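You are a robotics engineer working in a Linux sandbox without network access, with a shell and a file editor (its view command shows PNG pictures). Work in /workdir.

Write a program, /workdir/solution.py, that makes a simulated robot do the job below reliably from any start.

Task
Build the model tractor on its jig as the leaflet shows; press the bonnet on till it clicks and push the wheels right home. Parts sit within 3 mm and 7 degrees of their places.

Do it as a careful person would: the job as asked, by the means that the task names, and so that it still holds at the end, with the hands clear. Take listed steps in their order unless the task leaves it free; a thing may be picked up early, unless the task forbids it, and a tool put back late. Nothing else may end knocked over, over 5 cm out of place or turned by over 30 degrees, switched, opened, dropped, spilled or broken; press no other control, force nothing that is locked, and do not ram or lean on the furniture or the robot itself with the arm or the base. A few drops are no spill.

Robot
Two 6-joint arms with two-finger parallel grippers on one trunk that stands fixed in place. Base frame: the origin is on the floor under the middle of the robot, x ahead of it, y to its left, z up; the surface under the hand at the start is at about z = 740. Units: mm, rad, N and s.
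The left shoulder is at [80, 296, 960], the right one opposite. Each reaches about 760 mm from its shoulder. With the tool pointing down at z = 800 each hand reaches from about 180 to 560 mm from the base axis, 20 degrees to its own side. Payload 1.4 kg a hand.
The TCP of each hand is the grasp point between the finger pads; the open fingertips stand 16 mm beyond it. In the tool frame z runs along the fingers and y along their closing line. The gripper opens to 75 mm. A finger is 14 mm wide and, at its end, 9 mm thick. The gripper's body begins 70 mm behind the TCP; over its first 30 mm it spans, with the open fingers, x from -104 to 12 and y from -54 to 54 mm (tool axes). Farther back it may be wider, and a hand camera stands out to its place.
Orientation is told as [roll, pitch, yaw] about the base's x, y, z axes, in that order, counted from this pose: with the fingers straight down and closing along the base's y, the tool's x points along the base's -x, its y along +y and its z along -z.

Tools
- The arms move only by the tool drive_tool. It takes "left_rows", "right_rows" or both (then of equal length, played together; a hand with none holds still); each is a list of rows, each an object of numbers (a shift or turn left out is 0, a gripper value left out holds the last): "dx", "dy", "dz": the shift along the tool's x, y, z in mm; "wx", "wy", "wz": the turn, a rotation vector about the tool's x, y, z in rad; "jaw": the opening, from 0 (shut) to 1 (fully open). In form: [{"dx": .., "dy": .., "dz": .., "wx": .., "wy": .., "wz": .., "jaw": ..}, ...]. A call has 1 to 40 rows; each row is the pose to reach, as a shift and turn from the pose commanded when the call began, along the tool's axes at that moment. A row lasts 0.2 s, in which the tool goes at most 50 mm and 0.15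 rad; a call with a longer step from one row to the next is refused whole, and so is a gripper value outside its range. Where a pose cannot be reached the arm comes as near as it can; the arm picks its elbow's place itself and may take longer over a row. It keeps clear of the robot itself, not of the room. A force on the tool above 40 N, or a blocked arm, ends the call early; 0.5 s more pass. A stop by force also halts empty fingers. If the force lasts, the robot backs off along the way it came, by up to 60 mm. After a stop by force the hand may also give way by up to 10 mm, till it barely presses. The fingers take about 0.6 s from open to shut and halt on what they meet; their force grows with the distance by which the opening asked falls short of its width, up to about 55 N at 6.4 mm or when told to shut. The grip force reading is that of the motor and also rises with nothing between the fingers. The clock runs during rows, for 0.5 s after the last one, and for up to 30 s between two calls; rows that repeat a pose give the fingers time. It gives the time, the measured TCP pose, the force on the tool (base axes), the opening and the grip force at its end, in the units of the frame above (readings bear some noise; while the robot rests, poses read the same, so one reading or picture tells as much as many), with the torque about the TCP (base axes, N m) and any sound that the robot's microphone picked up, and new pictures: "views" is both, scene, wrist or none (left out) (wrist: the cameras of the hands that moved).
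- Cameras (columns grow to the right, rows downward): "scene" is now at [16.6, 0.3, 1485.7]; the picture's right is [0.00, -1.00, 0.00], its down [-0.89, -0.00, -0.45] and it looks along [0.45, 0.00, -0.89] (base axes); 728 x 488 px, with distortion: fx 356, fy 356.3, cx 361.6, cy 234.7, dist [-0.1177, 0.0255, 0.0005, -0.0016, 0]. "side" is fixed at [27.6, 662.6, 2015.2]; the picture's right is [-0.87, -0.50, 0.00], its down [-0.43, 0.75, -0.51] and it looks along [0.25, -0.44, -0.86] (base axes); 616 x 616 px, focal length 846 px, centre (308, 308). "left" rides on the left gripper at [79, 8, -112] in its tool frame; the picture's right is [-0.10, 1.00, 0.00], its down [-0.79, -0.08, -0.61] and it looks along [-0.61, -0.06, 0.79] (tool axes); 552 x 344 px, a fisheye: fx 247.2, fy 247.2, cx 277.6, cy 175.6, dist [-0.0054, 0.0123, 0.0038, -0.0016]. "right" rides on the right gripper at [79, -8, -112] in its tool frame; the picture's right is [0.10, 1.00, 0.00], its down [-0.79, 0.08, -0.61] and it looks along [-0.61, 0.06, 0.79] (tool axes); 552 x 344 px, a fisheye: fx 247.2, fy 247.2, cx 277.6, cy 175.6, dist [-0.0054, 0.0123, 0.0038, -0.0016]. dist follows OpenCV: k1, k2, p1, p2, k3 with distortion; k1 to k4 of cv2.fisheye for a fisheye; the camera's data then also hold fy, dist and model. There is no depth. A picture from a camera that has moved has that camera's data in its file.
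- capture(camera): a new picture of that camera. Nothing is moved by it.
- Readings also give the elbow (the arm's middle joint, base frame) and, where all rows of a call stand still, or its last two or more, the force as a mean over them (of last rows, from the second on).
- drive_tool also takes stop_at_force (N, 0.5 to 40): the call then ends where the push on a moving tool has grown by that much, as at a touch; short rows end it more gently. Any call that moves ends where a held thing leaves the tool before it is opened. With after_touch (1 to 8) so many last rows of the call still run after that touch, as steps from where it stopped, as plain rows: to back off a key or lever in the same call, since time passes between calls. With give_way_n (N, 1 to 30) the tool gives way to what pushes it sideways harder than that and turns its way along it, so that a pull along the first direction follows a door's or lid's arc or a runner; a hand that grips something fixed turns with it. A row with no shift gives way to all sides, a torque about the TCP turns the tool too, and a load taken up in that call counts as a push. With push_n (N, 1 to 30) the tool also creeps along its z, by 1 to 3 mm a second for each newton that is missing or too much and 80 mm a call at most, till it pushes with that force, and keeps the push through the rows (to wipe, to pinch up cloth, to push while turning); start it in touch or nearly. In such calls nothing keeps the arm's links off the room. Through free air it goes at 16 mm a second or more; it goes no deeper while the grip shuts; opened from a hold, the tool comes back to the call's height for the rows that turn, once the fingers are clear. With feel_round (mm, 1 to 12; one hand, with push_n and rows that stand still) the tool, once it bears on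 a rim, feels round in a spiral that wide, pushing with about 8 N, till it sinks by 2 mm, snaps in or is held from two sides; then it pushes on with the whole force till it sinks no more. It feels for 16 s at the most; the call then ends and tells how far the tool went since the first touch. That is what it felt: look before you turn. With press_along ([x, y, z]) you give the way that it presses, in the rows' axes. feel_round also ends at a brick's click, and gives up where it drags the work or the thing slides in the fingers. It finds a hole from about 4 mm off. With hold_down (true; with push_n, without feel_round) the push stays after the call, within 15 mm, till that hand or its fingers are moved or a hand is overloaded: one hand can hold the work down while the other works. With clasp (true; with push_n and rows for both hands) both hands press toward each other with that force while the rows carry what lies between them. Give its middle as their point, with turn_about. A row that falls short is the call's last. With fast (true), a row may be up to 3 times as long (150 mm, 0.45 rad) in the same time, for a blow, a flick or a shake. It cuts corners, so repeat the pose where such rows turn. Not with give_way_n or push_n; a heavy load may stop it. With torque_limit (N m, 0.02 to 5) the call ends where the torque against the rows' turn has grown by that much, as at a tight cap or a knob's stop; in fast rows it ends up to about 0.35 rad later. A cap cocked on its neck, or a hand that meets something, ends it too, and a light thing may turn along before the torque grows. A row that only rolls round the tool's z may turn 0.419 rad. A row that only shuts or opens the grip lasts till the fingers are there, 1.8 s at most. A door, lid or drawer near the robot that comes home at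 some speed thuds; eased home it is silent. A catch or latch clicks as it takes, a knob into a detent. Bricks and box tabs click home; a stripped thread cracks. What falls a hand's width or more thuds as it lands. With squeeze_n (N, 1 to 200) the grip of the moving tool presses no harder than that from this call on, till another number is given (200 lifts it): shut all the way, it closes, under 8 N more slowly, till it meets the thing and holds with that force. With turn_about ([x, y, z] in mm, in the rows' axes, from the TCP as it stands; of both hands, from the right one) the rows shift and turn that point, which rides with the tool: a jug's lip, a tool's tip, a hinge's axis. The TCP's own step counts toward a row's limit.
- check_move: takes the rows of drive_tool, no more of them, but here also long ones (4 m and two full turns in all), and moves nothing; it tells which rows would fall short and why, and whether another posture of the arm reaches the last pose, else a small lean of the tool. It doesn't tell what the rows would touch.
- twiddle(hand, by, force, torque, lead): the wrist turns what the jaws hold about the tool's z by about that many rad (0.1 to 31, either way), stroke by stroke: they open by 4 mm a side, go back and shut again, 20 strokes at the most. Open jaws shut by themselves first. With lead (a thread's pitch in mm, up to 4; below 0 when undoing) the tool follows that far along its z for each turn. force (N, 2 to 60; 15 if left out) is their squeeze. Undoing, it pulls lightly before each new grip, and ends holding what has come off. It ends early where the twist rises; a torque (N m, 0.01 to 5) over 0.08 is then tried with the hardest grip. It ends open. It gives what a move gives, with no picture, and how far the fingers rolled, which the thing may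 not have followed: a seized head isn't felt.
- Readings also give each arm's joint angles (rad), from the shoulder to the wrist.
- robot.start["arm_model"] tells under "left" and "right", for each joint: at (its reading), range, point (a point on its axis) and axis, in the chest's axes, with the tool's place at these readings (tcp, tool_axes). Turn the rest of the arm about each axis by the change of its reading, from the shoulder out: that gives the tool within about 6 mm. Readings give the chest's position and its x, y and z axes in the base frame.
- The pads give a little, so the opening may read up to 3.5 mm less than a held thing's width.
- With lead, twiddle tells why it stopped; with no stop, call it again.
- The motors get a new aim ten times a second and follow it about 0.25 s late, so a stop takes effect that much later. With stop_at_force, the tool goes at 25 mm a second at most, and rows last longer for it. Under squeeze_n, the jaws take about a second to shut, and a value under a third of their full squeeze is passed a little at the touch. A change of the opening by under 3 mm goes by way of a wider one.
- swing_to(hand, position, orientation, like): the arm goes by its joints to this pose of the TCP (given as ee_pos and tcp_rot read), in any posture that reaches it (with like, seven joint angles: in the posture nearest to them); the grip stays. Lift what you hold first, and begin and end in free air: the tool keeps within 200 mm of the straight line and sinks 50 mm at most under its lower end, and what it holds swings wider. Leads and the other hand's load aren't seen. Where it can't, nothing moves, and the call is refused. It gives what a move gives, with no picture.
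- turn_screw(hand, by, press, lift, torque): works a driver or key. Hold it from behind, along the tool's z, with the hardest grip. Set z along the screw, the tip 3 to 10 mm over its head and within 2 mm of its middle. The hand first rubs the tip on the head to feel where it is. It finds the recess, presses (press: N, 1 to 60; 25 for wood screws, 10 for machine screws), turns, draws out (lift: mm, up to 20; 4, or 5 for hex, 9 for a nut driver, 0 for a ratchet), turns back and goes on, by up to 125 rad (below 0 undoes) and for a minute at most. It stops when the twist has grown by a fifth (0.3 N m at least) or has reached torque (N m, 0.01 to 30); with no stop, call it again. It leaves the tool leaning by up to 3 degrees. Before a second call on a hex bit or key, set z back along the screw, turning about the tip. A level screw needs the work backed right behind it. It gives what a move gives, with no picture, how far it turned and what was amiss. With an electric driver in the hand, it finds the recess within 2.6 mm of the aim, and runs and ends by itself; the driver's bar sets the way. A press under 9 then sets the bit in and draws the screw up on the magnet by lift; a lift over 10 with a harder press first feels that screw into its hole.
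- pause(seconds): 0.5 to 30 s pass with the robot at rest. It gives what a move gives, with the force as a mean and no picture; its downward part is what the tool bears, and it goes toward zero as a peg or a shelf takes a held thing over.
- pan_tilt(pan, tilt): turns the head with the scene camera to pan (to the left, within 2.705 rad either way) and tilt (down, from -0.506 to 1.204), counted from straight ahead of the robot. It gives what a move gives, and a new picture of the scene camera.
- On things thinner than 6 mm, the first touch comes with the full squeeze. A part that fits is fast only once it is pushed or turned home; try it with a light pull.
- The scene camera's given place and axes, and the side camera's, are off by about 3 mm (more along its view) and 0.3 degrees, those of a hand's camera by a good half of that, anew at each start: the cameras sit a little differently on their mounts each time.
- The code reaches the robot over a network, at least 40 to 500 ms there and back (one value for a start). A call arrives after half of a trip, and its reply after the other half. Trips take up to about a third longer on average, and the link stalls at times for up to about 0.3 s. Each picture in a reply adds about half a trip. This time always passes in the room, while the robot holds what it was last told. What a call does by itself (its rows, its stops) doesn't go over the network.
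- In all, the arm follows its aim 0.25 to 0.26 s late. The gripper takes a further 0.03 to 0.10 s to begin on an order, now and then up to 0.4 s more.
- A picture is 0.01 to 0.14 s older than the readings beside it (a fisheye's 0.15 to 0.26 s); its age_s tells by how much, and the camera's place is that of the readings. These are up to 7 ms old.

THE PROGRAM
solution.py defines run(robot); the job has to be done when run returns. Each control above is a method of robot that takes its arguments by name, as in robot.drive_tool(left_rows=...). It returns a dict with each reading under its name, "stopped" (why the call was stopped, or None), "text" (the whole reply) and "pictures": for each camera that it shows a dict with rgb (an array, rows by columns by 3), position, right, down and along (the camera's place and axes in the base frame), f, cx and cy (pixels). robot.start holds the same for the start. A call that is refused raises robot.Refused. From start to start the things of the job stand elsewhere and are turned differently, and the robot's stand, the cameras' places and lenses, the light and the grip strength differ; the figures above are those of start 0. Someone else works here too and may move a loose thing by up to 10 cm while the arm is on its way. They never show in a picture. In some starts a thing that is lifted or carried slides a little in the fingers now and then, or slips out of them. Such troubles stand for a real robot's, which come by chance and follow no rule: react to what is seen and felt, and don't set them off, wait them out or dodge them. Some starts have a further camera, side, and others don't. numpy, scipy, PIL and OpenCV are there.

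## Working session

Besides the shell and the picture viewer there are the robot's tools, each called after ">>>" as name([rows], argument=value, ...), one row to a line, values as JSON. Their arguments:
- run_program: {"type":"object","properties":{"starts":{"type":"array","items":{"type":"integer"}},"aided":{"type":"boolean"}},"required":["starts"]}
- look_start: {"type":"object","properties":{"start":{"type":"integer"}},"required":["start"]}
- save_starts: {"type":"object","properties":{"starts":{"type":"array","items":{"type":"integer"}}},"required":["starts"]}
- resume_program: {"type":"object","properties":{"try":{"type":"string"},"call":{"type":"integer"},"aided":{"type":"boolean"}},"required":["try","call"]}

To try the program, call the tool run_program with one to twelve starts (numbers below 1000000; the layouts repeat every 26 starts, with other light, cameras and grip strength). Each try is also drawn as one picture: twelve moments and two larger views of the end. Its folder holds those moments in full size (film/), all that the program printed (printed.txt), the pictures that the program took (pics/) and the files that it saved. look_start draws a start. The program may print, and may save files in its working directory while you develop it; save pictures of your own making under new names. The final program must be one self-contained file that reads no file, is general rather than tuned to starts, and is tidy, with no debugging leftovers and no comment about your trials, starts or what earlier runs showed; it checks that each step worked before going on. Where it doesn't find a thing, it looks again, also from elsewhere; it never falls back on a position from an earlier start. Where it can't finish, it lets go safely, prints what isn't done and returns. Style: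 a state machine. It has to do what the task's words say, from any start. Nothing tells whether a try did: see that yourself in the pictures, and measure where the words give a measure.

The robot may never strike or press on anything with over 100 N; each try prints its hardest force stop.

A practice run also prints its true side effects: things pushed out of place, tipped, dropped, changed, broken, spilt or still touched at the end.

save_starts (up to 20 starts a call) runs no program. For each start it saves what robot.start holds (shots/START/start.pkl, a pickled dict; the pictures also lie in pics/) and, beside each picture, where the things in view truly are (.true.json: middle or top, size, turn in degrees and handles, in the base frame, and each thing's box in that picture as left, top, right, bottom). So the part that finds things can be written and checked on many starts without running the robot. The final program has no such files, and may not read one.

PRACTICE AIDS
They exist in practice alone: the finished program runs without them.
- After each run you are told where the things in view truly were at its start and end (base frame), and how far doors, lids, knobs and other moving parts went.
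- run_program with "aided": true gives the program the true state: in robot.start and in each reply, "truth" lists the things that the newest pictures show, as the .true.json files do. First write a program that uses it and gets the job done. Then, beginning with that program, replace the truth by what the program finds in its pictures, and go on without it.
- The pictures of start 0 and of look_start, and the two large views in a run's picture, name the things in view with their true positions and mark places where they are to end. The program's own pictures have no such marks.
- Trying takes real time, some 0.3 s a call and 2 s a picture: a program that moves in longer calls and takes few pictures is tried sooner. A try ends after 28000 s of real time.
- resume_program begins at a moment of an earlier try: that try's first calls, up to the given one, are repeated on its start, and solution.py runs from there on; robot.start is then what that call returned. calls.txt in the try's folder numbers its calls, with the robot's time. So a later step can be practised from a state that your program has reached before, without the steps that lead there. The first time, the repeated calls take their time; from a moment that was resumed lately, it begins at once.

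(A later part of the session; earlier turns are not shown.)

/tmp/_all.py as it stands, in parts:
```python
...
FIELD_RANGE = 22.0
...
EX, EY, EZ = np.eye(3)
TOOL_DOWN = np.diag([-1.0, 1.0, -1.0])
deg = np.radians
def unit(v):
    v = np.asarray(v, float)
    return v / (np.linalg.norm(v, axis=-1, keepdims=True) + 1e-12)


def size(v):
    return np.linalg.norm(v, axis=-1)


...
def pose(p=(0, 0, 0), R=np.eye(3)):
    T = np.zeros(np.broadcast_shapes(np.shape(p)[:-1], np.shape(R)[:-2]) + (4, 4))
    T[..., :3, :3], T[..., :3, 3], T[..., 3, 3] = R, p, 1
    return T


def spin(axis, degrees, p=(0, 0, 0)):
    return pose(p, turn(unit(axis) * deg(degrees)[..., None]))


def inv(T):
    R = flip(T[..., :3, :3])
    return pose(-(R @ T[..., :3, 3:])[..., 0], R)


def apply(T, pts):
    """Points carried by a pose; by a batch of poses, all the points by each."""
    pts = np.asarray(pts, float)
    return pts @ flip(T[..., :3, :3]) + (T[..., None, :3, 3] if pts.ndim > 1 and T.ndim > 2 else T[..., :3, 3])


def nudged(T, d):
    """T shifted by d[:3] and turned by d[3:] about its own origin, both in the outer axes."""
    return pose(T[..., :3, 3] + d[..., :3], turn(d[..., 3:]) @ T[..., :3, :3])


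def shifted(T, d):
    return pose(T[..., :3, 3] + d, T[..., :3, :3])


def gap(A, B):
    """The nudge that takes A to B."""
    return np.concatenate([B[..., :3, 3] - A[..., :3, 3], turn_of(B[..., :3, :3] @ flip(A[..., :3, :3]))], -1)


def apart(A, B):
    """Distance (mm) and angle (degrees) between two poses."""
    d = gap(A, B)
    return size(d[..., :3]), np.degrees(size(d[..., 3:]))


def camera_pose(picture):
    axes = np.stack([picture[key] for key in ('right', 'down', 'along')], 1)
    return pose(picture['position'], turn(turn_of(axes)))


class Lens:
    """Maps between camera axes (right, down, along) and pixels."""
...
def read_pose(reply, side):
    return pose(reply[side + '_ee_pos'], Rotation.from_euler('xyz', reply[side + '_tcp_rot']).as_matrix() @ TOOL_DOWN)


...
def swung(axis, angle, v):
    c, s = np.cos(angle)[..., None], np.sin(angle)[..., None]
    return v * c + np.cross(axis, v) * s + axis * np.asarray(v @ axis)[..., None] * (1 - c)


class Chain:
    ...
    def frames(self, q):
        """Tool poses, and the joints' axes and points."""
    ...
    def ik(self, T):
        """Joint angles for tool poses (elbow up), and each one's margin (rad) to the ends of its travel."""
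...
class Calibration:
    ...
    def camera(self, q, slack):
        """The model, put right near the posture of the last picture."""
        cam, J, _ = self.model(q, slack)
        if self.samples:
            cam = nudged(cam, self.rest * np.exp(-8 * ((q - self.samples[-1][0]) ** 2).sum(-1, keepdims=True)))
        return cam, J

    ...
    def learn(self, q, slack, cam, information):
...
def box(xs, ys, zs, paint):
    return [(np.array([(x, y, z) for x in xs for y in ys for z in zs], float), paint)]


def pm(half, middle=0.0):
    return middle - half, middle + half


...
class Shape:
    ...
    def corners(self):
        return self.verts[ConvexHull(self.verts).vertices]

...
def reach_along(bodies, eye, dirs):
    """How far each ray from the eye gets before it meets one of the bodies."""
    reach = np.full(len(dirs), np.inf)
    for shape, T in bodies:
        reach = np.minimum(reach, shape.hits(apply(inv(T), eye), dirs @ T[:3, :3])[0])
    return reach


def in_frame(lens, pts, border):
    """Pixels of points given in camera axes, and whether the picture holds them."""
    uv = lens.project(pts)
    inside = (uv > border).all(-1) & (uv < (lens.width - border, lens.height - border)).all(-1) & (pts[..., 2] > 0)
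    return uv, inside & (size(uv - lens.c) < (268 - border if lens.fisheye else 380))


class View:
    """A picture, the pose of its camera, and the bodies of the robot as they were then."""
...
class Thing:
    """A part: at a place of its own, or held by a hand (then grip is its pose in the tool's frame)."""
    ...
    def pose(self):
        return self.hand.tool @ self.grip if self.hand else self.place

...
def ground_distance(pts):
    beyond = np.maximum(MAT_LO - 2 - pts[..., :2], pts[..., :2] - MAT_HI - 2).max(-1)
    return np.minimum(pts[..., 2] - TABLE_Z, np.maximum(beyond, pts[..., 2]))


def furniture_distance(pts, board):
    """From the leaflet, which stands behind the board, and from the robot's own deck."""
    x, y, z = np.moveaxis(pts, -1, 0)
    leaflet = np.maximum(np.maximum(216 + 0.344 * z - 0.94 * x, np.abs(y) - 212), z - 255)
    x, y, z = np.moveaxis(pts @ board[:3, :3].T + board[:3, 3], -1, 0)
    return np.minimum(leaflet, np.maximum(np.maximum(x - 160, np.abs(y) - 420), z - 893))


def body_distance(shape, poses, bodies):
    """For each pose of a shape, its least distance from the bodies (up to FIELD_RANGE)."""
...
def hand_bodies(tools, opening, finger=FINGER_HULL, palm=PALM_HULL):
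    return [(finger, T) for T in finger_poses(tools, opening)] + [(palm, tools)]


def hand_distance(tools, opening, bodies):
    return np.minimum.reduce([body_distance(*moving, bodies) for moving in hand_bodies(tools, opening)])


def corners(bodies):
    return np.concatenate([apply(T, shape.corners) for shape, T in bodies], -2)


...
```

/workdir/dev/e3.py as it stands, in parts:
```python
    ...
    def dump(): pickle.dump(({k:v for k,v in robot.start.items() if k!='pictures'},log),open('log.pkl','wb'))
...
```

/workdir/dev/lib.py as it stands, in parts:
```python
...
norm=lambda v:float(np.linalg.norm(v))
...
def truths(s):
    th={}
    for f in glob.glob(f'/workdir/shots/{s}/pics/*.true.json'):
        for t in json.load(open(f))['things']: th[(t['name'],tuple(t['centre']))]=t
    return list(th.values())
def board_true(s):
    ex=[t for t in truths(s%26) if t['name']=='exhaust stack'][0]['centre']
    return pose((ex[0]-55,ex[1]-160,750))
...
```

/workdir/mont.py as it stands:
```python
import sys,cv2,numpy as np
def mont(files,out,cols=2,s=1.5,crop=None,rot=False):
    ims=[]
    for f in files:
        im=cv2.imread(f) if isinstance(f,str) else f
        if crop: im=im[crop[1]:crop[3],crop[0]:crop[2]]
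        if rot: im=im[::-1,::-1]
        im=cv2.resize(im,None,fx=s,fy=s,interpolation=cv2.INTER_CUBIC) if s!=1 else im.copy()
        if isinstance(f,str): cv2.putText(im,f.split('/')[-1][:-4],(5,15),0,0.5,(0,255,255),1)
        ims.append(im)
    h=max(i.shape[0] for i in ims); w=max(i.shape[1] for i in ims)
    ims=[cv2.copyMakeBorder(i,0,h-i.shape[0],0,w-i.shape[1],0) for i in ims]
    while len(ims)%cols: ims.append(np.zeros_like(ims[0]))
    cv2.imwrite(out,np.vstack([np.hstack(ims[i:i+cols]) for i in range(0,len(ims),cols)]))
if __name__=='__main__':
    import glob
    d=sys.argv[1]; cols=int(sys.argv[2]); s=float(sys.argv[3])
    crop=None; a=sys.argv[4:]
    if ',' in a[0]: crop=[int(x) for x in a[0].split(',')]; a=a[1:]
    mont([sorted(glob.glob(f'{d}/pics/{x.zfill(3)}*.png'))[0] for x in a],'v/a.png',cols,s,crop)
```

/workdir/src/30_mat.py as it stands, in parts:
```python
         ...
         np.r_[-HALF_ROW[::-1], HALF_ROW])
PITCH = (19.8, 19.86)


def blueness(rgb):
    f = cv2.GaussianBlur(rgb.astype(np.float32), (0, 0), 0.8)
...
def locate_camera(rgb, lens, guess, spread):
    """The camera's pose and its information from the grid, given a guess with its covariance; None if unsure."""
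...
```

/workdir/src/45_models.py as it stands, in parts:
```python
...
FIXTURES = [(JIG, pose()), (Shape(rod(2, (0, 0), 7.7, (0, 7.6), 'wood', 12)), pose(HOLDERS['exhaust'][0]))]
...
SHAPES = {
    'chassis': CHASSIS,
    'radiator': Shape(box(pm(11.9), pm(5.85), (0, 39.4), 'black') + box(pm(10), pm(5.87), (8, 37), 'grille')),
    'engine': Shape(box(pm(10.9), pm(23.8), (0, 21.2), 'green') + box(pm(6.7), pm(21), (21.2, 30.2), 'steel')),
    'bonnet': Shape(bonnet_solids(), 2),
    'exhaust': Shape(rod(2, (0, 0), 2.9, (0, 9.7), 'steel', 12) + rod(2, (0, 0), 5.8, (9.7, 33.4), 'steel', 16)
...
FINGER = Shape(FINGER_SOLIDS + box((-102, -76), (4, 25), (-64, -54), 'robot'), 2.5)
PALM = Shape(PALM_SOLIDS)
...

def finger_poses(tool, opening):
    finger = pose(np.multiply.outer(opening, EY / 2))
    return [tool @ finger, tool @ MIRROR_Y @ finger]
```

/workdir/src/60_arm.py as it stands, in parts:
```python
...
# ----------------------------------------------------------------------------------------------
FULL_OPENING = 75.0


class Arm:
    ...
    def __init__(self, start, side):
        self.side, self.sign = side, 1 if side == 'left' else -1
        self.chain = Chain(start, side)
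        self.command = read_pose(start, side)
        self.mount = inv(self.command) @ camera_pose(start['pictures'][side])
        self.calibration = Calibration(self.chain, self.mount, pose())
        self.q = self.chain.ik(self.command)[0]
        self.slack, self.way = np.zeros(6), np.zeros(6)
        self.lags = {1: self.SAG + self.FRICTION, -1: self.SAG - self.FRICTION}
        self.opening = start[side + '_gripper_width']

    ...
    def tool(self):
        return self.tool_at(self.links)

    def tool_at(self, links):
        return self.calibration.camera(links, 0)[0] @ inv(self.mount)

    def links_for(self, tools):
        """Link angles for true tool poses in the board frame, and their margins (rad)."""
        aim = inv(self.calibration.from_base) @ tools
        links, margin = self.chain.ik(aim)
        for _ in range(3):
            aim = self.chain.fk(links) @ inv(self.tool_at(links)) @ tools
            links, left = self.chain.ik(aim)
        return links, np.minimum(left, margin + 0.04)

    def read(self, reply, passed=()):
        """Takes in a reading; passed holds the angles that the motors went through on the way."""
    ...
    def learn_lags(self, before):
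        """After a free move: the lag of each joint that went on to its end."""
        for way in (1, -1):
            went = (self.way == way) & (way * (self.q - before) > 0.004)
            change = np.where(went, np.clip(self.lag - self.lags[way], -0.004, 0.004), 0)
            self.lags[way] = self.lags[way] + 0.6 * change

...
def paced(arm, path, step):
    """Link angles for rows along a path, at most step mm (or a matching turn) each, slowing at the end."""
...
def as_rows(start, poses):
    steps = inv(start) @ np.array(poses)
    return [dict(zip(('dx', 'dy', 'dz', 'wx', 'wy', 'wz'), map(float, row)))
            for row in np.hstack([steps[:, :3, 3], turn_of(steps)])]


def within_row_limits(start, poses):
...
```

```bash
cd /workdir && df -h . | tail -1 && cat > src/65_cell.py <<'E'
# ----------------------------------------------------------------------------------------------
# The robot among the things: moves that keep clear of them, and looks at them
# ----------------------------------------------------------------------------------------------
class Setback(Exception):
    """A step could not be done as planned."""


def between(A, B, step):
    """Poses on the straight way from A (left out) to B."""
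    distance, angle = apart(A, B)
    count = int(max(distance, 3 * angle) / step) + 1
    return nudged(A, np.outer(np.arange(1, count + 1) / count, gap(A, B)))


class Cell:
    def __init__(self, robot):
        self.robot, self.random = robot, np.random.default_rng(1)
        self.arms = [Arm(robot.start, side) for side in ('left', 'right')]
        self.head = list(robot.start['head pan, tilt'])
        self.chassis = Thing('chassis', pose())
        self.things, self.views = [self.chassis], []
        self.set_board(pose((420, 0, 750)))

    def set_board(self, board):
        self.board = board
        for arm in self.arms:
            arm.calibration.from_base = inv(board)

    def other(self, arm):
        return self.arms[arm is self.arms[0]]

    def held_by(self, arm):
        return next((thing for thing in self.things if thing.hand is arm), None)

    def bodies(self, *left_out):
        return FIXTURES + [thing.body for thing in self.things if thing not in left_out and thing.pose is not None]

    def robot_bodies(self, *arms):
        return [body for arm in arms for body in hand_bodies(arm.tool, arm.opening, FINGER, PALM) + arm.limbs()]

    # -- room to move ---------------------------------------------------------------------------
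    def room(self, moving, bodies):
        """Least distance of moving bodies (each with a batch of poses) from resting ones and the furniture."""
        pts = corners(moving)
        least = np.minimum(ground_distance(pts), furniture_distance(pts, self.board)).min(-1)
        return np.minimum.reduce([least] + [body_distance(shape, poses, bodies) for shape, poses in moving])

    def clearance(self, arm, links, opening=None):
        tools, held, other = arm.tool_at(links), self.held_by(arm), self.other(arm)
        moving = hand_bodies(tools, arm.opening if opening is None else opening) + arm.limbs(links)
        moving += [(held.shape, tools @ held.grip)] if held else []
        return self.room(moving, self.bodies(held) + hand_bodies(other.tool, other.opening) + other.limbs())

    def route(self, arm, goal):
        """Link angles to pass on a clear way to the goal."""
        start, home = arm.links, arm.home
        ends = np.minimum(self.clearance(arm, np.array([start, goal])), FIELD_RANGE) * 0.8 - 1.5
        tools = arm.tool_at(np.array([start, goal]))
        ways = [[goal]]
        for height in (25, 60, 100, 150):
            raised, margin = arm.links_for(shifted(tools, EZ * height))
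            ways += [[*raised, goal], [raised[0], goal], [raised[1], goal]] if margin.min() > 0.04 else []
        for share in (0.15, 0.3, 0.5, 0.75, 1.0):
            up = [np.r_[q[0], q[1:4] + share * (home - q)[1:4], q[4:]] for q in (start, goal)]
            ways += [[*up, goal], [up[0], goal], [up[1], goal], [up[0], home, up[1], goal]]
        for _ in range(60):
            via = start + self.random.random(6) * (goal - start)
            via = via + self.random.random() * (home - via) + self.random.normal(0, 0.25, 6)
            ways.append([np.clip(via, arm.chain.lo + 0.1, arm.chain.hi - 0.1), goal])
        ways.sort(key=lambda way: size(np.diff([start, *way], axis=0) * JOINT_REACH).sum())
        for way in ways:
            links = np.vstack([np.linspace(a, b, 2 + int(size((b - a) * JOINT_REACH) / 14))
                               for a, b in zip([start, *way], way)])
            gone = np.r_[0, np.cumsum(size(np.diff(links, axis=0) * JOINT_REACH))]
            need = np.minimum(np.minimum(ends[0] + gone / 6, ends[1] + (gone[-1] - gone) / 6), FIELD_RANGE - 2)
            if all((self.clearance(arm, links[i::3]) >= need[i::3]).all() for i in range(min(3, len(links)))):
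                return way
        return None

    # -- moves ----------------------------------------------------------------------------------
    def take_in(self, reply, arm=None, motors=()):
        for each in self.arms:
            each.read(reply, motors if each is arm and not reply['stopped'] else ())
        if arm and 'commanded pose is now the measured' in reply['text']:
            arm.command = read_pose(reply, arm.side)
        return reply

    def drive(self, arm, commands, motors=(), opening=None, **options):
        commands = within_row_limits(arm.command, commands)
        while commands:
            now, commands = commands[:40], commands[40:]
            rows = as_rows(arm.command, now)
            if opening is not None:
                rows[0]['jaw'] = float(np.clip(opening / FULL_OPENING, 0, 1))
            reply = self.robot.drive_tool(**{arm.side + '_rows': rows}, **options)
            arm.command = now[-1]
            if reply['stopped']:
                break
        return self.take_in(reply, arm, motors)

    def follow(self, arm, path, step, rest=3, **options):
        before = arm.q
        commands, motors = arm.commands(paced(arm, path, step))
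        reply = self.drive(arm, [*commands] + [commands[-1]] * rest, motors, **options)
        if not reply['stopped'] and step > 6:
            arm.learn_lags(before)
        return reply

    def travel(self, arm, goal, opening=None):
        way = self.route(arm, goal)
        if way is None:
            raise Setback(f'the {arm.side} hand has no clear way')
        reply = self.follow(arm, way, 32, opening=opening)
        if reply['stopped']:
            raise Setback(f"the {arm.side} hand was stopped: {reply['stopped']}")

    def slide(self, arm, tool, step=8, **options):
        """A straight move of the tool."""
        links, margin = arm.links_for(between(arm.tool, tool, 6))
        if margin.min() < 0.01:
            raise Setback(f'the {arm.side} hand is at the end of its reach')
        return self.follow(arm, links, step, **options)

    def set_jaws(self, arm, opening, **options):
        return self.drive(arm, [arm.command], opening=opening, **options)

    def park(self, arm):
        if size((arm.links - arm.home) * JOINT_REACH) > 30:
            self.travel(arm, arm.home)

    # -- looks ----------------------------------------------------------------------------------
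    def look(self, arm):
        picture = self.robot.capture(camera=arm.side)['pictures'][arm.side]
        calibration = arm.calibration
        arm.q = arm.chain.ik(camera_pose(picture) @ inv(arm.read_mount))[0]
        guess, spread = calibration.camera(arm.q, arm.slack)[0], calibration.spread(arm.q, arm.slack)
        located = locate_camera(picture['rgb'], Lens(picture), guess, spread)
        if located:
            calibration.learn(arm.q, arm.slack, *located)
        view = View(picture, calibration.camera(arm.q, arm.slack)[0], self.robot_bodies(*self.arms),
                    1.0 if located else 0.05)
        view.arm = arm
        self.views = self.views[-59:] + [view]
        return view

    def viewpoints(self, arm, target, near, far, count=2500):
        """Link angles and camera poses, at random, that show a point above the fingers."""
        draw = self.random.uniform
        toward = apply(self.board, target) - arm.chain.points[0]
        R = (spin(EZ, np.degrees(np.arctan2(toward[1], toward[0])) + draw(-20, 20, count))
             @ spin(EY, draw(-65, 10, count)) @ spin(EX, draw(-50, 50, count)) @ spin(EZ, draw(-115, 115, count)))
        cams = inv(self.board) @ R @ pose(R=TOOL_DOWN) @ arm.mount
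        rays = arm.lens.rays(np.stack([draw(150, 410, count), draw(60, 115, count)], 1))
        cams[:, :3, 3] = target - (cams[:, :3, :3] @ rays[..., None])[..., 0] * draw(near, far, (count, 1))
        tools = cams @ inv(arm.mount)
        good = (arm.chain.ik(self.board @ tools)[1] > 0.15) & (tools[:, 2, 3] > 35) & (cams[:, 2, 3] > 70)
        if not good.any():
            return np.zeros((0, 6)), cams[good]
        links, margin = arm.links_for(tools[good])
        return links[margin > 0.1], cams[good][margin > 0.1]

    def look_at(self, arms, pts, hidden_by, price, near=150, far=270):
        """Looks at some points from where they show best; price rates the directions of view."""
        target, choices = pts.mean(0), []
        for arm in arms:
            links, cams = self.viewpoints(arm, target, near, far)
            sight = target - cams[:, :3, 3]
            marks = in_frame(arm.lens, apply(inv(cams), MAT_MARKS), 10)
            mat = (marks[1] & (marks[0][..., 1] < 170) & (size(MAT_MARKS - cams[:, None, :3, 3]) < 380)).sum(1)
            costs = (price(unit(sight)) + size(sight) / 100 + size((links - arm.links) * JOINT_REACH) / 1200
                     + np.maximum(12 - mat, 0) / 4)
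            best = np.argsort(costs)[:60]
            if len(best) == 0:
                continue
            best = best[self.clearance(arm, links[best]) > FIELD_RANGE - 4][:25]
            bodies = hidden_by + self.robot_bodies(self.other(arm))
            for i in best:
                d = pts - cams[i, :3, 3]
                own = hand_bodies(cams[i] @ inv(arm.mount), arm.opening, FINGER, PALM)
                shown = in_frame(arm.lens, apply(inv(cams[i]), pts), 12)[1]
                shown &= reach_along(bodies + own, cams[i, :3, 3], unit(d)) > size(d) - 1
                choices.append((costs[i] + 4 * (1 - shown.mean()), arm, links[i]))
        for _, arm, links in sorted(choices, key=lambda choice: choice[0])[:4]:
            if self.route(arm, links) is not None:
                self.travel(arm, links)
                return self.look(arm)
        raise Setback('no hand can look there')

    def look_from_head(self):
        """The head's picture, in the board frame."""
        picture = self.robot.capture(camera='scene')['pictures']['scene']
        return View(picture, inv(self.board) @ camera_pose(picture), self.robot_bodies(*self.arms), 0.05)
E
python3 - <<'E'
p='/workdir/src/60_arm.py'; s=open(p).read()
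s=s.replace("""FULL_OPENING = 75.0
""","""FULL_OPENING = 75.0
JOINT_REACH = np.array([450.0, 450.0, 380.0, 230.0, 200.0, 110.0])
""")
s=s.replace("""        self.mount = inv(self.command) @ camera_pose(start['pictures'][side])
""","""        self.mount = self.read_mount = inv(self.command) @ camera_pose(start['pictures'][side])
        self.lens = Lens(start['pictures'][side])
        self.home = self.chain.ik(pose((230, 480 * self.sign, 1000), spin(EZ, 45 * self.sign)[:3, :3] @ TOOL_DOWN))[0]
""")
s=s.replace("""    def links_for(self, tools):""","""    def limbs(self, links=None):
        \"\"\"Balls that stand for the forearm and the wrist.\"\"\"
        points = self.chain.frames(self.links if links is None else links)[2]
        elbow, wrist, hand = (apply(self.calibration.from_base, points[..., i, :]) for i in (2, 3, 4))
        return [(LIMB, pose(p)) for p in [elbow + k * (wrist - elbow) for k in (0, 0.25, 0.5, 0.75, 1)] + [hand]]

    def links_for(self, tools):""")
open(p,'w').write(s)
p='/workdir/src/45_models.py'; s=open(p).read()
s=s.replace("""

def finger_poses""","""LIMB = Shape([(46 * unit(box(pm(1), pm(1), pm(1), '')[0][0].tolist() + [*np.eye(3), *-np.eye(3)]), 'robot')])


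def finger_poses""")
open(p,'w').write(s)
p='/workdir/src/30_mat.py'; s=open(p).read()
s=s.replace("""PITCH = (19.8, 19.86)
""","""PITCH = (19.8, 19.86)
MAT_MARKS = np.array([(x, y, 0) for x in range(-100, 190, 40) for y in range(-280, 290, 40)
                      if abs(x) > 40 or abs(y) > 100], float)
""")
open(p,'w').write(s)
E
cat > src/70_plan.py <<'E'
# ----------------------------------------------------------------------------------------------
# Grasps, and the order of grasps that takes a part from where it is to its slot
# ----------------------------------------------------------------------------------------------
def slot(kind, place, way_out=EZ, depth=6.0, on='chassis'):
    """Where a part belongs in the frame of what it sits on, the way that it comes out, and how deep it goes in."""
    return SimpleNamespace(kind=kind, place=place, way_out=np.asarray(way_out, float), depth=depth, on=on)


SLOTS = [
    slot('engine', pose((0, 39.8, 45.4)), depth=5.2),
    slot('radiator', pose((0, 80.9, 45.4)), depth=6.1),
    slot('bonnet', pose((0, 44.5, 70.5)), depth=15),
    slot('exhaust', pose((0, 17.1, 22.0)), depth=9.6, on='bonnet'),
    slot('seat', pose((0, -56, 63.3)), depth=9.3),
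    slot('steering wheel', pose((0, -16, 93.7)), depth=11.5),
    *[slot('mudguard', spin(EZ, 90 - 90 * s, (28 * s, -55, 58.4)), depth=10.2) for s in (1, -1)],
    *[slot('front wheel', pose((41 * s, 70, 31.7)), s * EX, 15.6) for s in (1, -1)],
    *[slot('rear wheel', pose((47.5 * s, -55, 49.7)), s * EX, 23.4) for s in (1, -1)],
]


def turns_about(axis, count):
    return spin(axis, np.arange(count) * 360 / count)


def wheel_turns():
    return np.concatenate([turns_about(EX, 24), turns_about(EX, 24) @ spin(EZ, 180)])


SYMMETRIES = {'engine': turns_about(EZ, 2), 'radiator': turns_about(EZ, 2), 'exhaust': turns_about(EZ, 24),
              'steering wheel': turns_about(EZ, 24), 'front wheel': wheel_turns(), 'rear wheel': wheel_turns()}

# Where the pads may meet a part: the point between them, the closing line, the width, and a price.
PINCHES = {
    'engine': [((0, 0, 16), EX, 21.8, 0), ((0, 10, 16), EX, 21.8, 0.3), ((0, 0, 14), EY, 47.6, 0.2)],
    'radiator': [((0, 0, 29), EX, 23.8, 0), ((0, 0, 31), EY, 11.7, 0.2), ((0, 0, 20), EX, 23.8, 0.2)],
    'bonnet': [((0, y, 11), EX, 36.2, abs(y) / 50) for y in (0, -18, 18)],
    'exhaust': [((0, 0, 27), EX, 11.6, 0)],
    'seat': [((0, -7, 23), EX, 27.1, 0), ((0, -11.5, 31), EY, 4.8, 0.8), ((0, -1, 19), EY, 25.4, 1.0)],
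    'steering wheel': [((0, 0, 9.7), EX, 34.5, 0)],
    'mudguard': [((7.4, 0, 28), EY, 63.8, 0), ((7.4, 0, 35), EX, 18.4, 0.2), ((10, 0, 39.2), EZ, 2.6, 0.2),
                 ((0, 0, 12), EX, 3.6, 0.3)],
    'front wheel': [((0, 0, 0), EY, 46.2, 0), ((0, 0, 16), EX, 11.9, 0.2)],
    'rear wheel': [((0, 0, 32), EX, 20.5, 0)],
}
BACK_OFF = 30.0
LIFT = 25.0


def symmetries(kind):
    return SYMMETRIES.get(kind, pose()[None])


def open_for(width):
    return np.minimum(width + 14, FULL_OPENING)


@lru_cache
def grasps(kind):
    """Tool poses in the part's frame that hold it, with their widths and prices."""
    rows = []
    for point, line, width, price in PINCHES[kind]:
        for fingers in swung(line, deg(np.arange(0, 360, 10)), np.roll(line, 1)):
            for y in (line, -line):
                R = np.stack([np.cross(y, fingers), y, fingers], 1)
                rows += [(pose(point - depth * fingers, R), width, price + extra) for depth, extra in ((6, 0), (11, 0.4))]
    tools, widths, prices = map(np.array, zip(*rows))
    good = hand_distance(tools, open_for(widths), [(SHAPES[kind], pose())]) > 3
    return SimpleNamespace(tools=tools[good], widths=widths[good], prices=prices[good])


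def backed(tools, distance=BACK_OFF):
    return tools @ pose(-distance * EZ)


def shortfall(value, good, least):
    return np.where(value < least, np.inf, (np.maximum(good - value, 0) / (good - least)) ** 2)


class Planner:
    def __init__(self, cell):
        self.cell = cell

    def prices(self, arm, thing, place, way_out, tools, widths, overshoot=8.0):
        """What it costs to have the tool at these poses (part's frame) with the part at a place; inf if it can't."""
        cell, tools = self.cell, place @ tools
        stations = np.stack([tools, backed(tools), shifted(tools, way_out), shifted(tools, -overshoot * unit(way_out))])
        links, margin = arm.chain.ik(cell.board @ stations)
        prices = shortfall(margin.min(0), 0.2, 0.07)
        ground = ground_distance(corners(hand_bodies(tools, open_for(widths), FINGER, PALM))).min(-1)
        prices += shortfall(ground, 3.0, -0.5)
        bodies = cell.bodies(thing)
        for moved_tools in (tools, stations[1], stations[2], backed(tools, BACK_OFF / 2), shifted(tools, way_out / 2)):
            good = np.nonzero(np.isfinite(prices))[0]
            if len(good):
                hand = hand_bodies(moved_tools[good], open_for(widths[good]))
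                room = np.minimum(hand_distance(moved_tools[good], open_for(widths[good]), bodies), furniture_distance(
                    corners(hand + arm.limbs(links[0, good])), cell.board).min(-1) - 5)
                prices[good] += shortfall(room, 6.0, 0.5) / 2
        return prices

    def best_turns(self, arm, thing, place, way_out, tools, widths, **options):
        """The least price of each grasp over the turns that leave the part as it is, and the places so turned."""
        turns = symmetries(thing.kind)
        prices = self.prices(arm, thing, place, way_out, (turns[:, None] @ tools).reshape(-1, 4, 4),
                             np.tile(widths, len(turns)), **options).reshape(len(turns), -1)
        return prices.min(0), place @ turns[prices.argmin(0)]

    def slot_pose(self, slot):
        base = next(thing for thing in self.cell.things if thing.kind == slot.on).pose
        return base @ slot.place, base[:3, :3] @ slot.way_out

    def fitting_prices(self, arm, thing, slot, tools, widths):
        place, way_out = self.slot_pose(slot)
        return self.best_turns(arm, thing, place, way_out * (slot.depth + 15), tools, widths, overshoot=20)

    def picking_prices(self, arm, thing, place, tools, widths):
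        return self.best_turns(arm, thing, place, EZ * LIFT, tools, widths)
E
cat > dev/world.py <<'E'
from lib import *
NAMES={'engine block':'engine','radiator':'radiator','exhaust stack':'exhaust','steering wheel':'steering wheel','tractor seat':'seat','mudguard':'mudguard','big rear wheel':'rear wheel','small front wheel':'front wheel','bonnet':'bonnet','tractor chassis':'chassis'}
P=pickle.load(open('/workdir/dev/partsP.pkl','rb'))
for k,v in P.items():
    print(k,type(v))
    try:
        for kk,(T,sd) in v[1].items():
            s=kk[0] if isinstance(kk,tuple) else kk; B=board_true(s)
            t=min([t for t in truths(s%26) if 'board' not in t['name']],key=lambda t:norm(np.array(t['centre'])-B[:3,3]-T[:3,3]))
            print('  ',kk,t['name'],'c in part',apply(inv(T),np.array(t['centre'])-B[:3,3]),'yaw',t['yaw'],t.get('tilt'),'x az %.0f y az %.0f z az %.0f'%tuple(np.degrees(np.arctan2(T[1,i],T[0,i])) for i in range(3)),T[2,:3])
    except Exception as e: print(e)
E
cd dev && python3 world.py
```

```text
/dev/vda        252G  1.9G   80G   3% /
bonnet <class 'tuple'>
   (0, 0) bonnet c in part [ 0.11  0.21 16.  ] yaw 93.0 0 x az -177 y az -87 z az 90 [0. 0. 1.]
   (2, 0) bonnet c in part [-0.07  0.14 16.  ] yaw -90.0 0 x az 0 y az 90 z az -40 [-0.  0.  1.]
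   (5, 0) bonnet c in part [-0.15  0.13 16.  ] yaw -90.0 0 x az -0 y az 90 z az -160 [0. 0. 1.]
   (12, 0) bonnet c in part [-0.15  0.59 16.  ] yaw 34.0 0 x az 124 y az -146 z az 163 [-0. -0.  1.]
tractor seat <class 'tuple'>
   (0, 0) tractor seat c in part [ 0.07 -0.74 19.  ] yaw 35.0 0 x az 125 y az -145 z az 105 [-0.  0.  1.]
   (12, 0) tractor seat c in part [ 0.26 -0.84 19.  ] yaw 81.0 0 x az 171 y az -99 z az 83 [-0.  0.  1.]
mudguard <class 'tuple'>
   (0, 0) mudguard c in part [ 7.06 -0.04 20.31] yaw -148.0 90 x az 162 y az 32 z az 122 [ 1.  0. -0.]
   (0, 1) mudguard c in part [ 6.97 -0.34 20.54] yaw -140.0 90 x az -91 y az 40 z az 130 [1. 0. 0.]
   (2, 0) mudguard c in part [ 7.01  0.11 20.08] yaw 3.0 90 x az -153 y az -177 z az -87 [ 1. -0. -0.]
   (2, 1) mudguard c in part [ 6.93 -0.17 20.32] yaw -98.0 90 x az 43 y az 82 z az 172 [ 1. -0.  0.]
   (5, 1) mudguard c in part [ 6.98 -0.04 20.13] yaw 98.0 90 x az -175 y az -82 z az 8 [1. 0. 0.]
   (12, 0) mudguard c in part [ 7.    0.1  20.28] yaw 92.0 90 x az -43 y az -88 z az 2 [ 1. -0. -0.]
   (12, 1) mudguard c in part [ 6.97 -0.53 20.02] yaw -167.0 90 x az -162 y az 12 z az 102 [1. 0. 0.]
engine block <class 'tuple'>
   (2, 0) engine block c in part [ 0.16 -0.21 15.  ] yaw 98.0 0 x az 8 y az 98 z az -177 [ 0. -0.  1.]
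   (5, 0) engine block c in part [ 0.19  0.32 15.  ] yaw 23.0 0 x az 113 y az -157 z az -77 [ 0. -0.  1.]
   (12, 0) engine block c in part [ 0.19 -0.04 15.  ] yaw 114.0 0 x az -156 y az -66 z az 165 [-0.  0.  1.]
radiator <class 'tuple'>
   (0, 0) radiator c in part [-0.19  0.29 20.  ] yaw 112.0 0 x az 22 y az 112 z az 176 [ 0. -0.  1.]
   (2, 0) radiator c in part [ 0.17 -0.3  20.  ] yaw -45.0 0 x az 45 y az 135 z az 146 [ 0. -0.  1.]
   (5, 0) radiator c in part [-0.11 -0.6  20.  ] yaw -174.0 0 x az -84 y az 6 z az -170 [-0.  0.  1.]
steering wheel <class 'tuple'>
   (2, 0) steering wheel c in part [-0.01 -0.12  6.  ] yaw 88.0 0 x az -2 y az 88 z az 6 [-0. -0.  1.]
   (5, 0) steering wheel c in part [0.02 0.04 6.  ] yaw -47.0 0 x az 43 y az 133 z az 119 [-0. -0.  1.]
exhaust stack <class 'tuple'>
   (0, 0) exhaust stack c in part [ 0.17 -0.08 26.  ] yaw -90.0 0 x az -180 y az -90 z az -111 [-0. -0.  1.]
   (2, 0) exhaust stack c in part [-0.11  0.05 26.  ] yaw -90.0 0 x az 0 y az 90 z az -61 [-0.  0.  1.]
   (5, 0) exhaust stack c in part [ 0.13 -0.01 26.  ] yaw -90.0 0 x az 180 y az -90 z az -172 [-0. -0.  1.]
   (12, 0) exhaust stack c in part [ 0.12 -0.   26.  ] yaw -90.0 0 x az -180 y az -90 z az -141 [-0. -0.  1.]
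big rear wheel <class 'tuple'>
   (0, 0) big rear wheel c in part [ 0.08  0.16 -0.11] yaw -90.0 90 x az 180 y az -90 z az 180 [-0.01 -0.    1.  ]
   (0, 1) big rear wheel c in part [ 0.16  0.07 -0.05] yaw -90.0 90 x az 180 y az -90 z az 180 [-0. -0.  1.]
   (2, 0) big rear wheel c in part [-0.1   0.02 -0.  ] yaw -90.0 90 x az -0 y az 90 z az 180 [0.01 0.   1.  ]
   (2, 1) big rear wheel c in part [-0.14  0.11  0.16] yaw -90.0 90 x az 0 y az 90 z az 0 [-0.  0.  1.]
   (5, 0) big rear wheel c in part [-0.13 -0.08 -0.07] yaw -90.0 90 x az -0 y az 90 z az 180 [0.01 0.   1.  ]
   (5, 1) big rear wheel c in part [ 0.07  0.02 -0.27] yaw -90.0 90 x az 180 y az -90 z az 180 [-0.01 -0.    1.  ]
   (12, 0) big rear wheel c in part [-0.06  0.05 -0.  ] yaw -90.0 90 x az -0 y az 90 z az 180 [0. 0. 1.]
   (12, 1) big rear wheel c in part [ 0.16 -0.02 -0.08] yaw -90.0 90 x az 180 y az -90 z az 180 [-0. -0.  1.]
small front wheel <class 'tuple'>
   (0, 0) small front wheel c in part [ 0.31  0.24 -0.23] yaw -90.0 90 x az -0 y az 90 z az 180 [0.01 0.   1.  ]
   (0, 1) small front wheel c in part [ 0.09  0.04 -0.29] yaw -90.0 90 x az 0 y az 90 z az -180 [ 0. -0.  1.]
   (2, 0) small front wheel c in part [-0.31 -0.04 -0.27] yaw -90.0 90 x az 180 y az -90 z az 0 [0. 0. 1.]
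   (2, 1) small front wheel c in part [-0.46 -0.06 -0.3 ] yaw -90.0 90 x az 180 y az -90 z az -0 [0.01 0.   1.  ]
   (5, 0) small front wheel c in part [-0.35  0.02 -0.29] yaw -90.0 90 x az -180 y az -90 z az -180 [-0.03  0.    1.  ]
   (5, 1) small front wheel c in part [-0.18  0.04 -0.24] yaw -90.0 90 x az -180 y az -90 z az -180 [-0.01  0.    1.  ]
   (12, 0) small front wheel c in part [-0.35 -0.07 -0.24] yaw -90.0 90 x az 180 y az -90 z az 180 [-0.03 -0.    1.  ]
   (12, 1) small front wheel c in part [-0.34  0.08 -0.24] yaw -90.0 90 x az -180 y az -90 z az -180 [-0.02  0.    1.  ]
```

```bash
cd /workdir && cat > dev/hooks.py <<'E'
# ---- development hooks (never in the final file) ----
import pickle, glob, os, time, json
np.set_printoptions(precision=1, suppress=True, linewidth=170)
NAMES={'engine block':'engine','radiator':'radiator','exhaust stack':'exhaust','steering wheel':'steering wheel','tractor seat':'seat','mudguard':'mudguard','big rear wheel':'rear wheel','small front wheel':'front wheel','bonnet':'bonnet','tractor chassis':'chassis'}
CENTRE={'bonnet':(0,0,16),'seat':(0,-0.8,19),'mudguard':(7,0,20.2),'engine':(0,0,15),'radiator':(0,0,20),'steering wheel':(0,0,6),'exhaust':(0,0,26),'front wheel':(0,0,0),'rear wheel':(0,0,0),'chassis':(0,0,66)}
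def from_truth(t,B):
    kind=NAMES[t['name']]; R=spin(EZ,t['yaw']+90)
    if t.get('tilt',0)>45:
        if kind in('mudguard','engine'): R=R@spin(EY,-90 if abs(t['tilt']-90)<20 or kind=='engine' else 60)
        if kind=='radiator': R=R@spin(EX,90)
        if kind=='seat': R=R@spin(EX,69)
    return kind,pose(np.array(t['centre'])-B[:3,3])@R@pose(-np.array(CENTRE[kind],float))
_files={}
class Spy:
    def __init__(self,robot,count=0): self.__dict__.update(robot=robot,count=count,start=robot.start,Refused=robot.Refused,last=robot.start,truth=robot.start.get('truth'),file=None)
    def __getattr__(self,name):
        f=getattr(self.robot,name)
        def call(**k):
            self.count+=1; r=f(**k); self.last=r
            if r.get('truth'): self.truth=r['truth']
            for cam,p in (r.get('pictures') or {}).items():
                fs=sorted(glob.glob(f'pics/*_{cam}.png'),key=lambda f:int(f[5:].split('_')[0]))
                if fs: _files[id(p['rgb'])]=(p['rgb'],os.path.abspath(fs[-1])); self.file=fs[-1]
            for key in list(_files)[:-80]: del _files[key]
            return r
        return call
def _shapes():
    d={k:v for k,v in globals().items() if isinstance(v,Shape)}; d.update({'S'+k:v for k,v in SHAPES.items()}); d.update({'F%d'%i:f[0] for i,f in enumerate(FIXTURES)}); d.update({'slot%d'%i:s for i,s in enumerate(SLOTS)}); return d
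def snap(name,obj,spy):
    ids={id(v):k for k,v in _shapes().items()}
    class P(pickle.Pickler):
        def persistent_id(self,o):
            if o is spy: return ('robot',)
            if isinstance(o,type) and globals().get(o.__name__) is o and o.__module__==Shape.__module__: return ('class',o.__name__)
            if id(o) in ids: return ('shape',ids[id(o)])
            if isinstance(o,np.ndarray) and id(o) in _files: return ('rgb',_files[id(o)][1])
    with open(f'snap_{spy.count:04d}_{name}.pkl'.replace(' ',''),'wb') as f: P(f).dump(obj)
def unsnap(path,spy=None):
    sh=_shapes()
    class U(pickle.Unpickler):
        def persistent_load(self,k):
            if k[0]=='robot': return spy
            if k[0]=='class': return globals()[k[1]]
            if k[0]=='shape': return sh[k[1]]
            rgb=cv2.imread(k[1])[:,:,::-1].copy(); _files[id(rgb)]=(rgb,k[1]); return rgb
    path=sorted(glob.glob(path))[-1]
    if spy: spy.count=int(os.path.basename(path).split('_')[1])
    return U(open(path,'rb')).load()
def show(T,ref=None):
    d=gap(np.eye(4),T if ref is None else inv(ref)@T); return '(%.1f %.1f %.1f|%.1f %.1f %.1f)'%(*d[:3],*np.degrees(d[3:]))
E
cat > dev/world.py <<'E'
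from lib import *
exec(open('/workdir/dev/hooks.py').read())
def fake_cell(s):
    st=pickle.load(open(f'/workdir/shots/{s}/start.pkl','rb')); c=Cell(SimpleNamespace(start=st)); B=board_true(s); c.set_board(B)
    for a in c.arms: a.q=a.home.copy()
    for t in truths(s%26):
        if t['name'] in NAMES and 'chassis' not in t['name']: c.things.append(Thing(*from_truth(t,B)))
    return c
E
cat > dev/t16.py <<'E'
from world import *
for k in PINCHES: print(k,len(grasps(k).tools),end='; ')
print()
for s in eval(sys.argv[1]):
    c=fake_cell(s); p=Planner(c); o=[]; t0=time.time()
    for sl in SLOTS:
        g=grasps(sl.kind); best=(np.inf,)
        goal=[p.fitting_prices(a,None if 0 else Thing(sl.kind),sl,g.tools,g.widths)[0] for a in c.arms]
        ths=[t for t in c.things if t.kind==sl.kind and not t.slot]; np_=0
        for th in ths:
            for a,gp in zip(c.arms,goal):
                pk=p.picking_prices(a,th,th.place,g.tools,g.widths)[0]; tot=pk+gp+g.prices; np_+=np.isfinite(pk).sum()
                if tot.min()<best[0]: best=(tot.min(),a.side[0],th)
        th=best[2] if len(best)>1 else ths[0]; th.slot=sl; th.place=p.slot_pose(sl)[0]
        o.append('%s %s'%(sl.kind[:3],'%s%.1f'%(best[1],best[0]) if len(best)>1 else 'X(p%d g%d/%d)'%(np_,*[np.isfinite(x).sum() for x in goal])))
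    print(s,c.board[:2,3],' '.join(o),'%.0fs'%(time.time()-t0))
E
cd dev; python3 t16.py "range(26)"
```

```text
Still running in the background as job /tmp/bash_jobs.1000/bf72fd888a5d (pid 3145).
```

```bash
cat /tmp/bash_jobs.1000/bf72fd888a5d/stdout; top -bn1 | head -12
```

```text
top - 12:43:46 up  2:05,  0 users,  load average: 1.00, 0.90, 0.55
Tasks: 74 total, 2 running, 72 sleep, 0 d-sleep, 0 stopped, 0 zombie
%Cpu(s): 50.0 us,  2.3 sy,  0.0 ni, 45.5 id,  2.3 wa,  0.0 hi,  0.0 si,  0.0 st 
MiB Mem :   3987.3 total,   3490.5 free,    479.2 used,    236.9 buff/cache     
MiB Swap:      0.0 total,      0.0 free,      0.0 used.   3508.0 avail Mem 

  PID USER      PR  NI    VIRT    RES    SHR S  %CPU  %MEM     TIME+ COMMAND
 3150 agent     20   0  567492 180984  46960 R  97.6   4.4   9:44.06 python3.13
 3169 agent     20   0    8484   5536   3280 R   4.9   0.1   0:00.01 top
    1 root      10 -10   67684  12940   9636 S   0.0   0.3   0:29.72 process_a+
    2 root      20   0       0      0      0 S   0.0   0.0   0:00.00 kthreadd
    3 root      20   0       0      0      0 S   0.0   0.0   0:00.00 pool_work+
```

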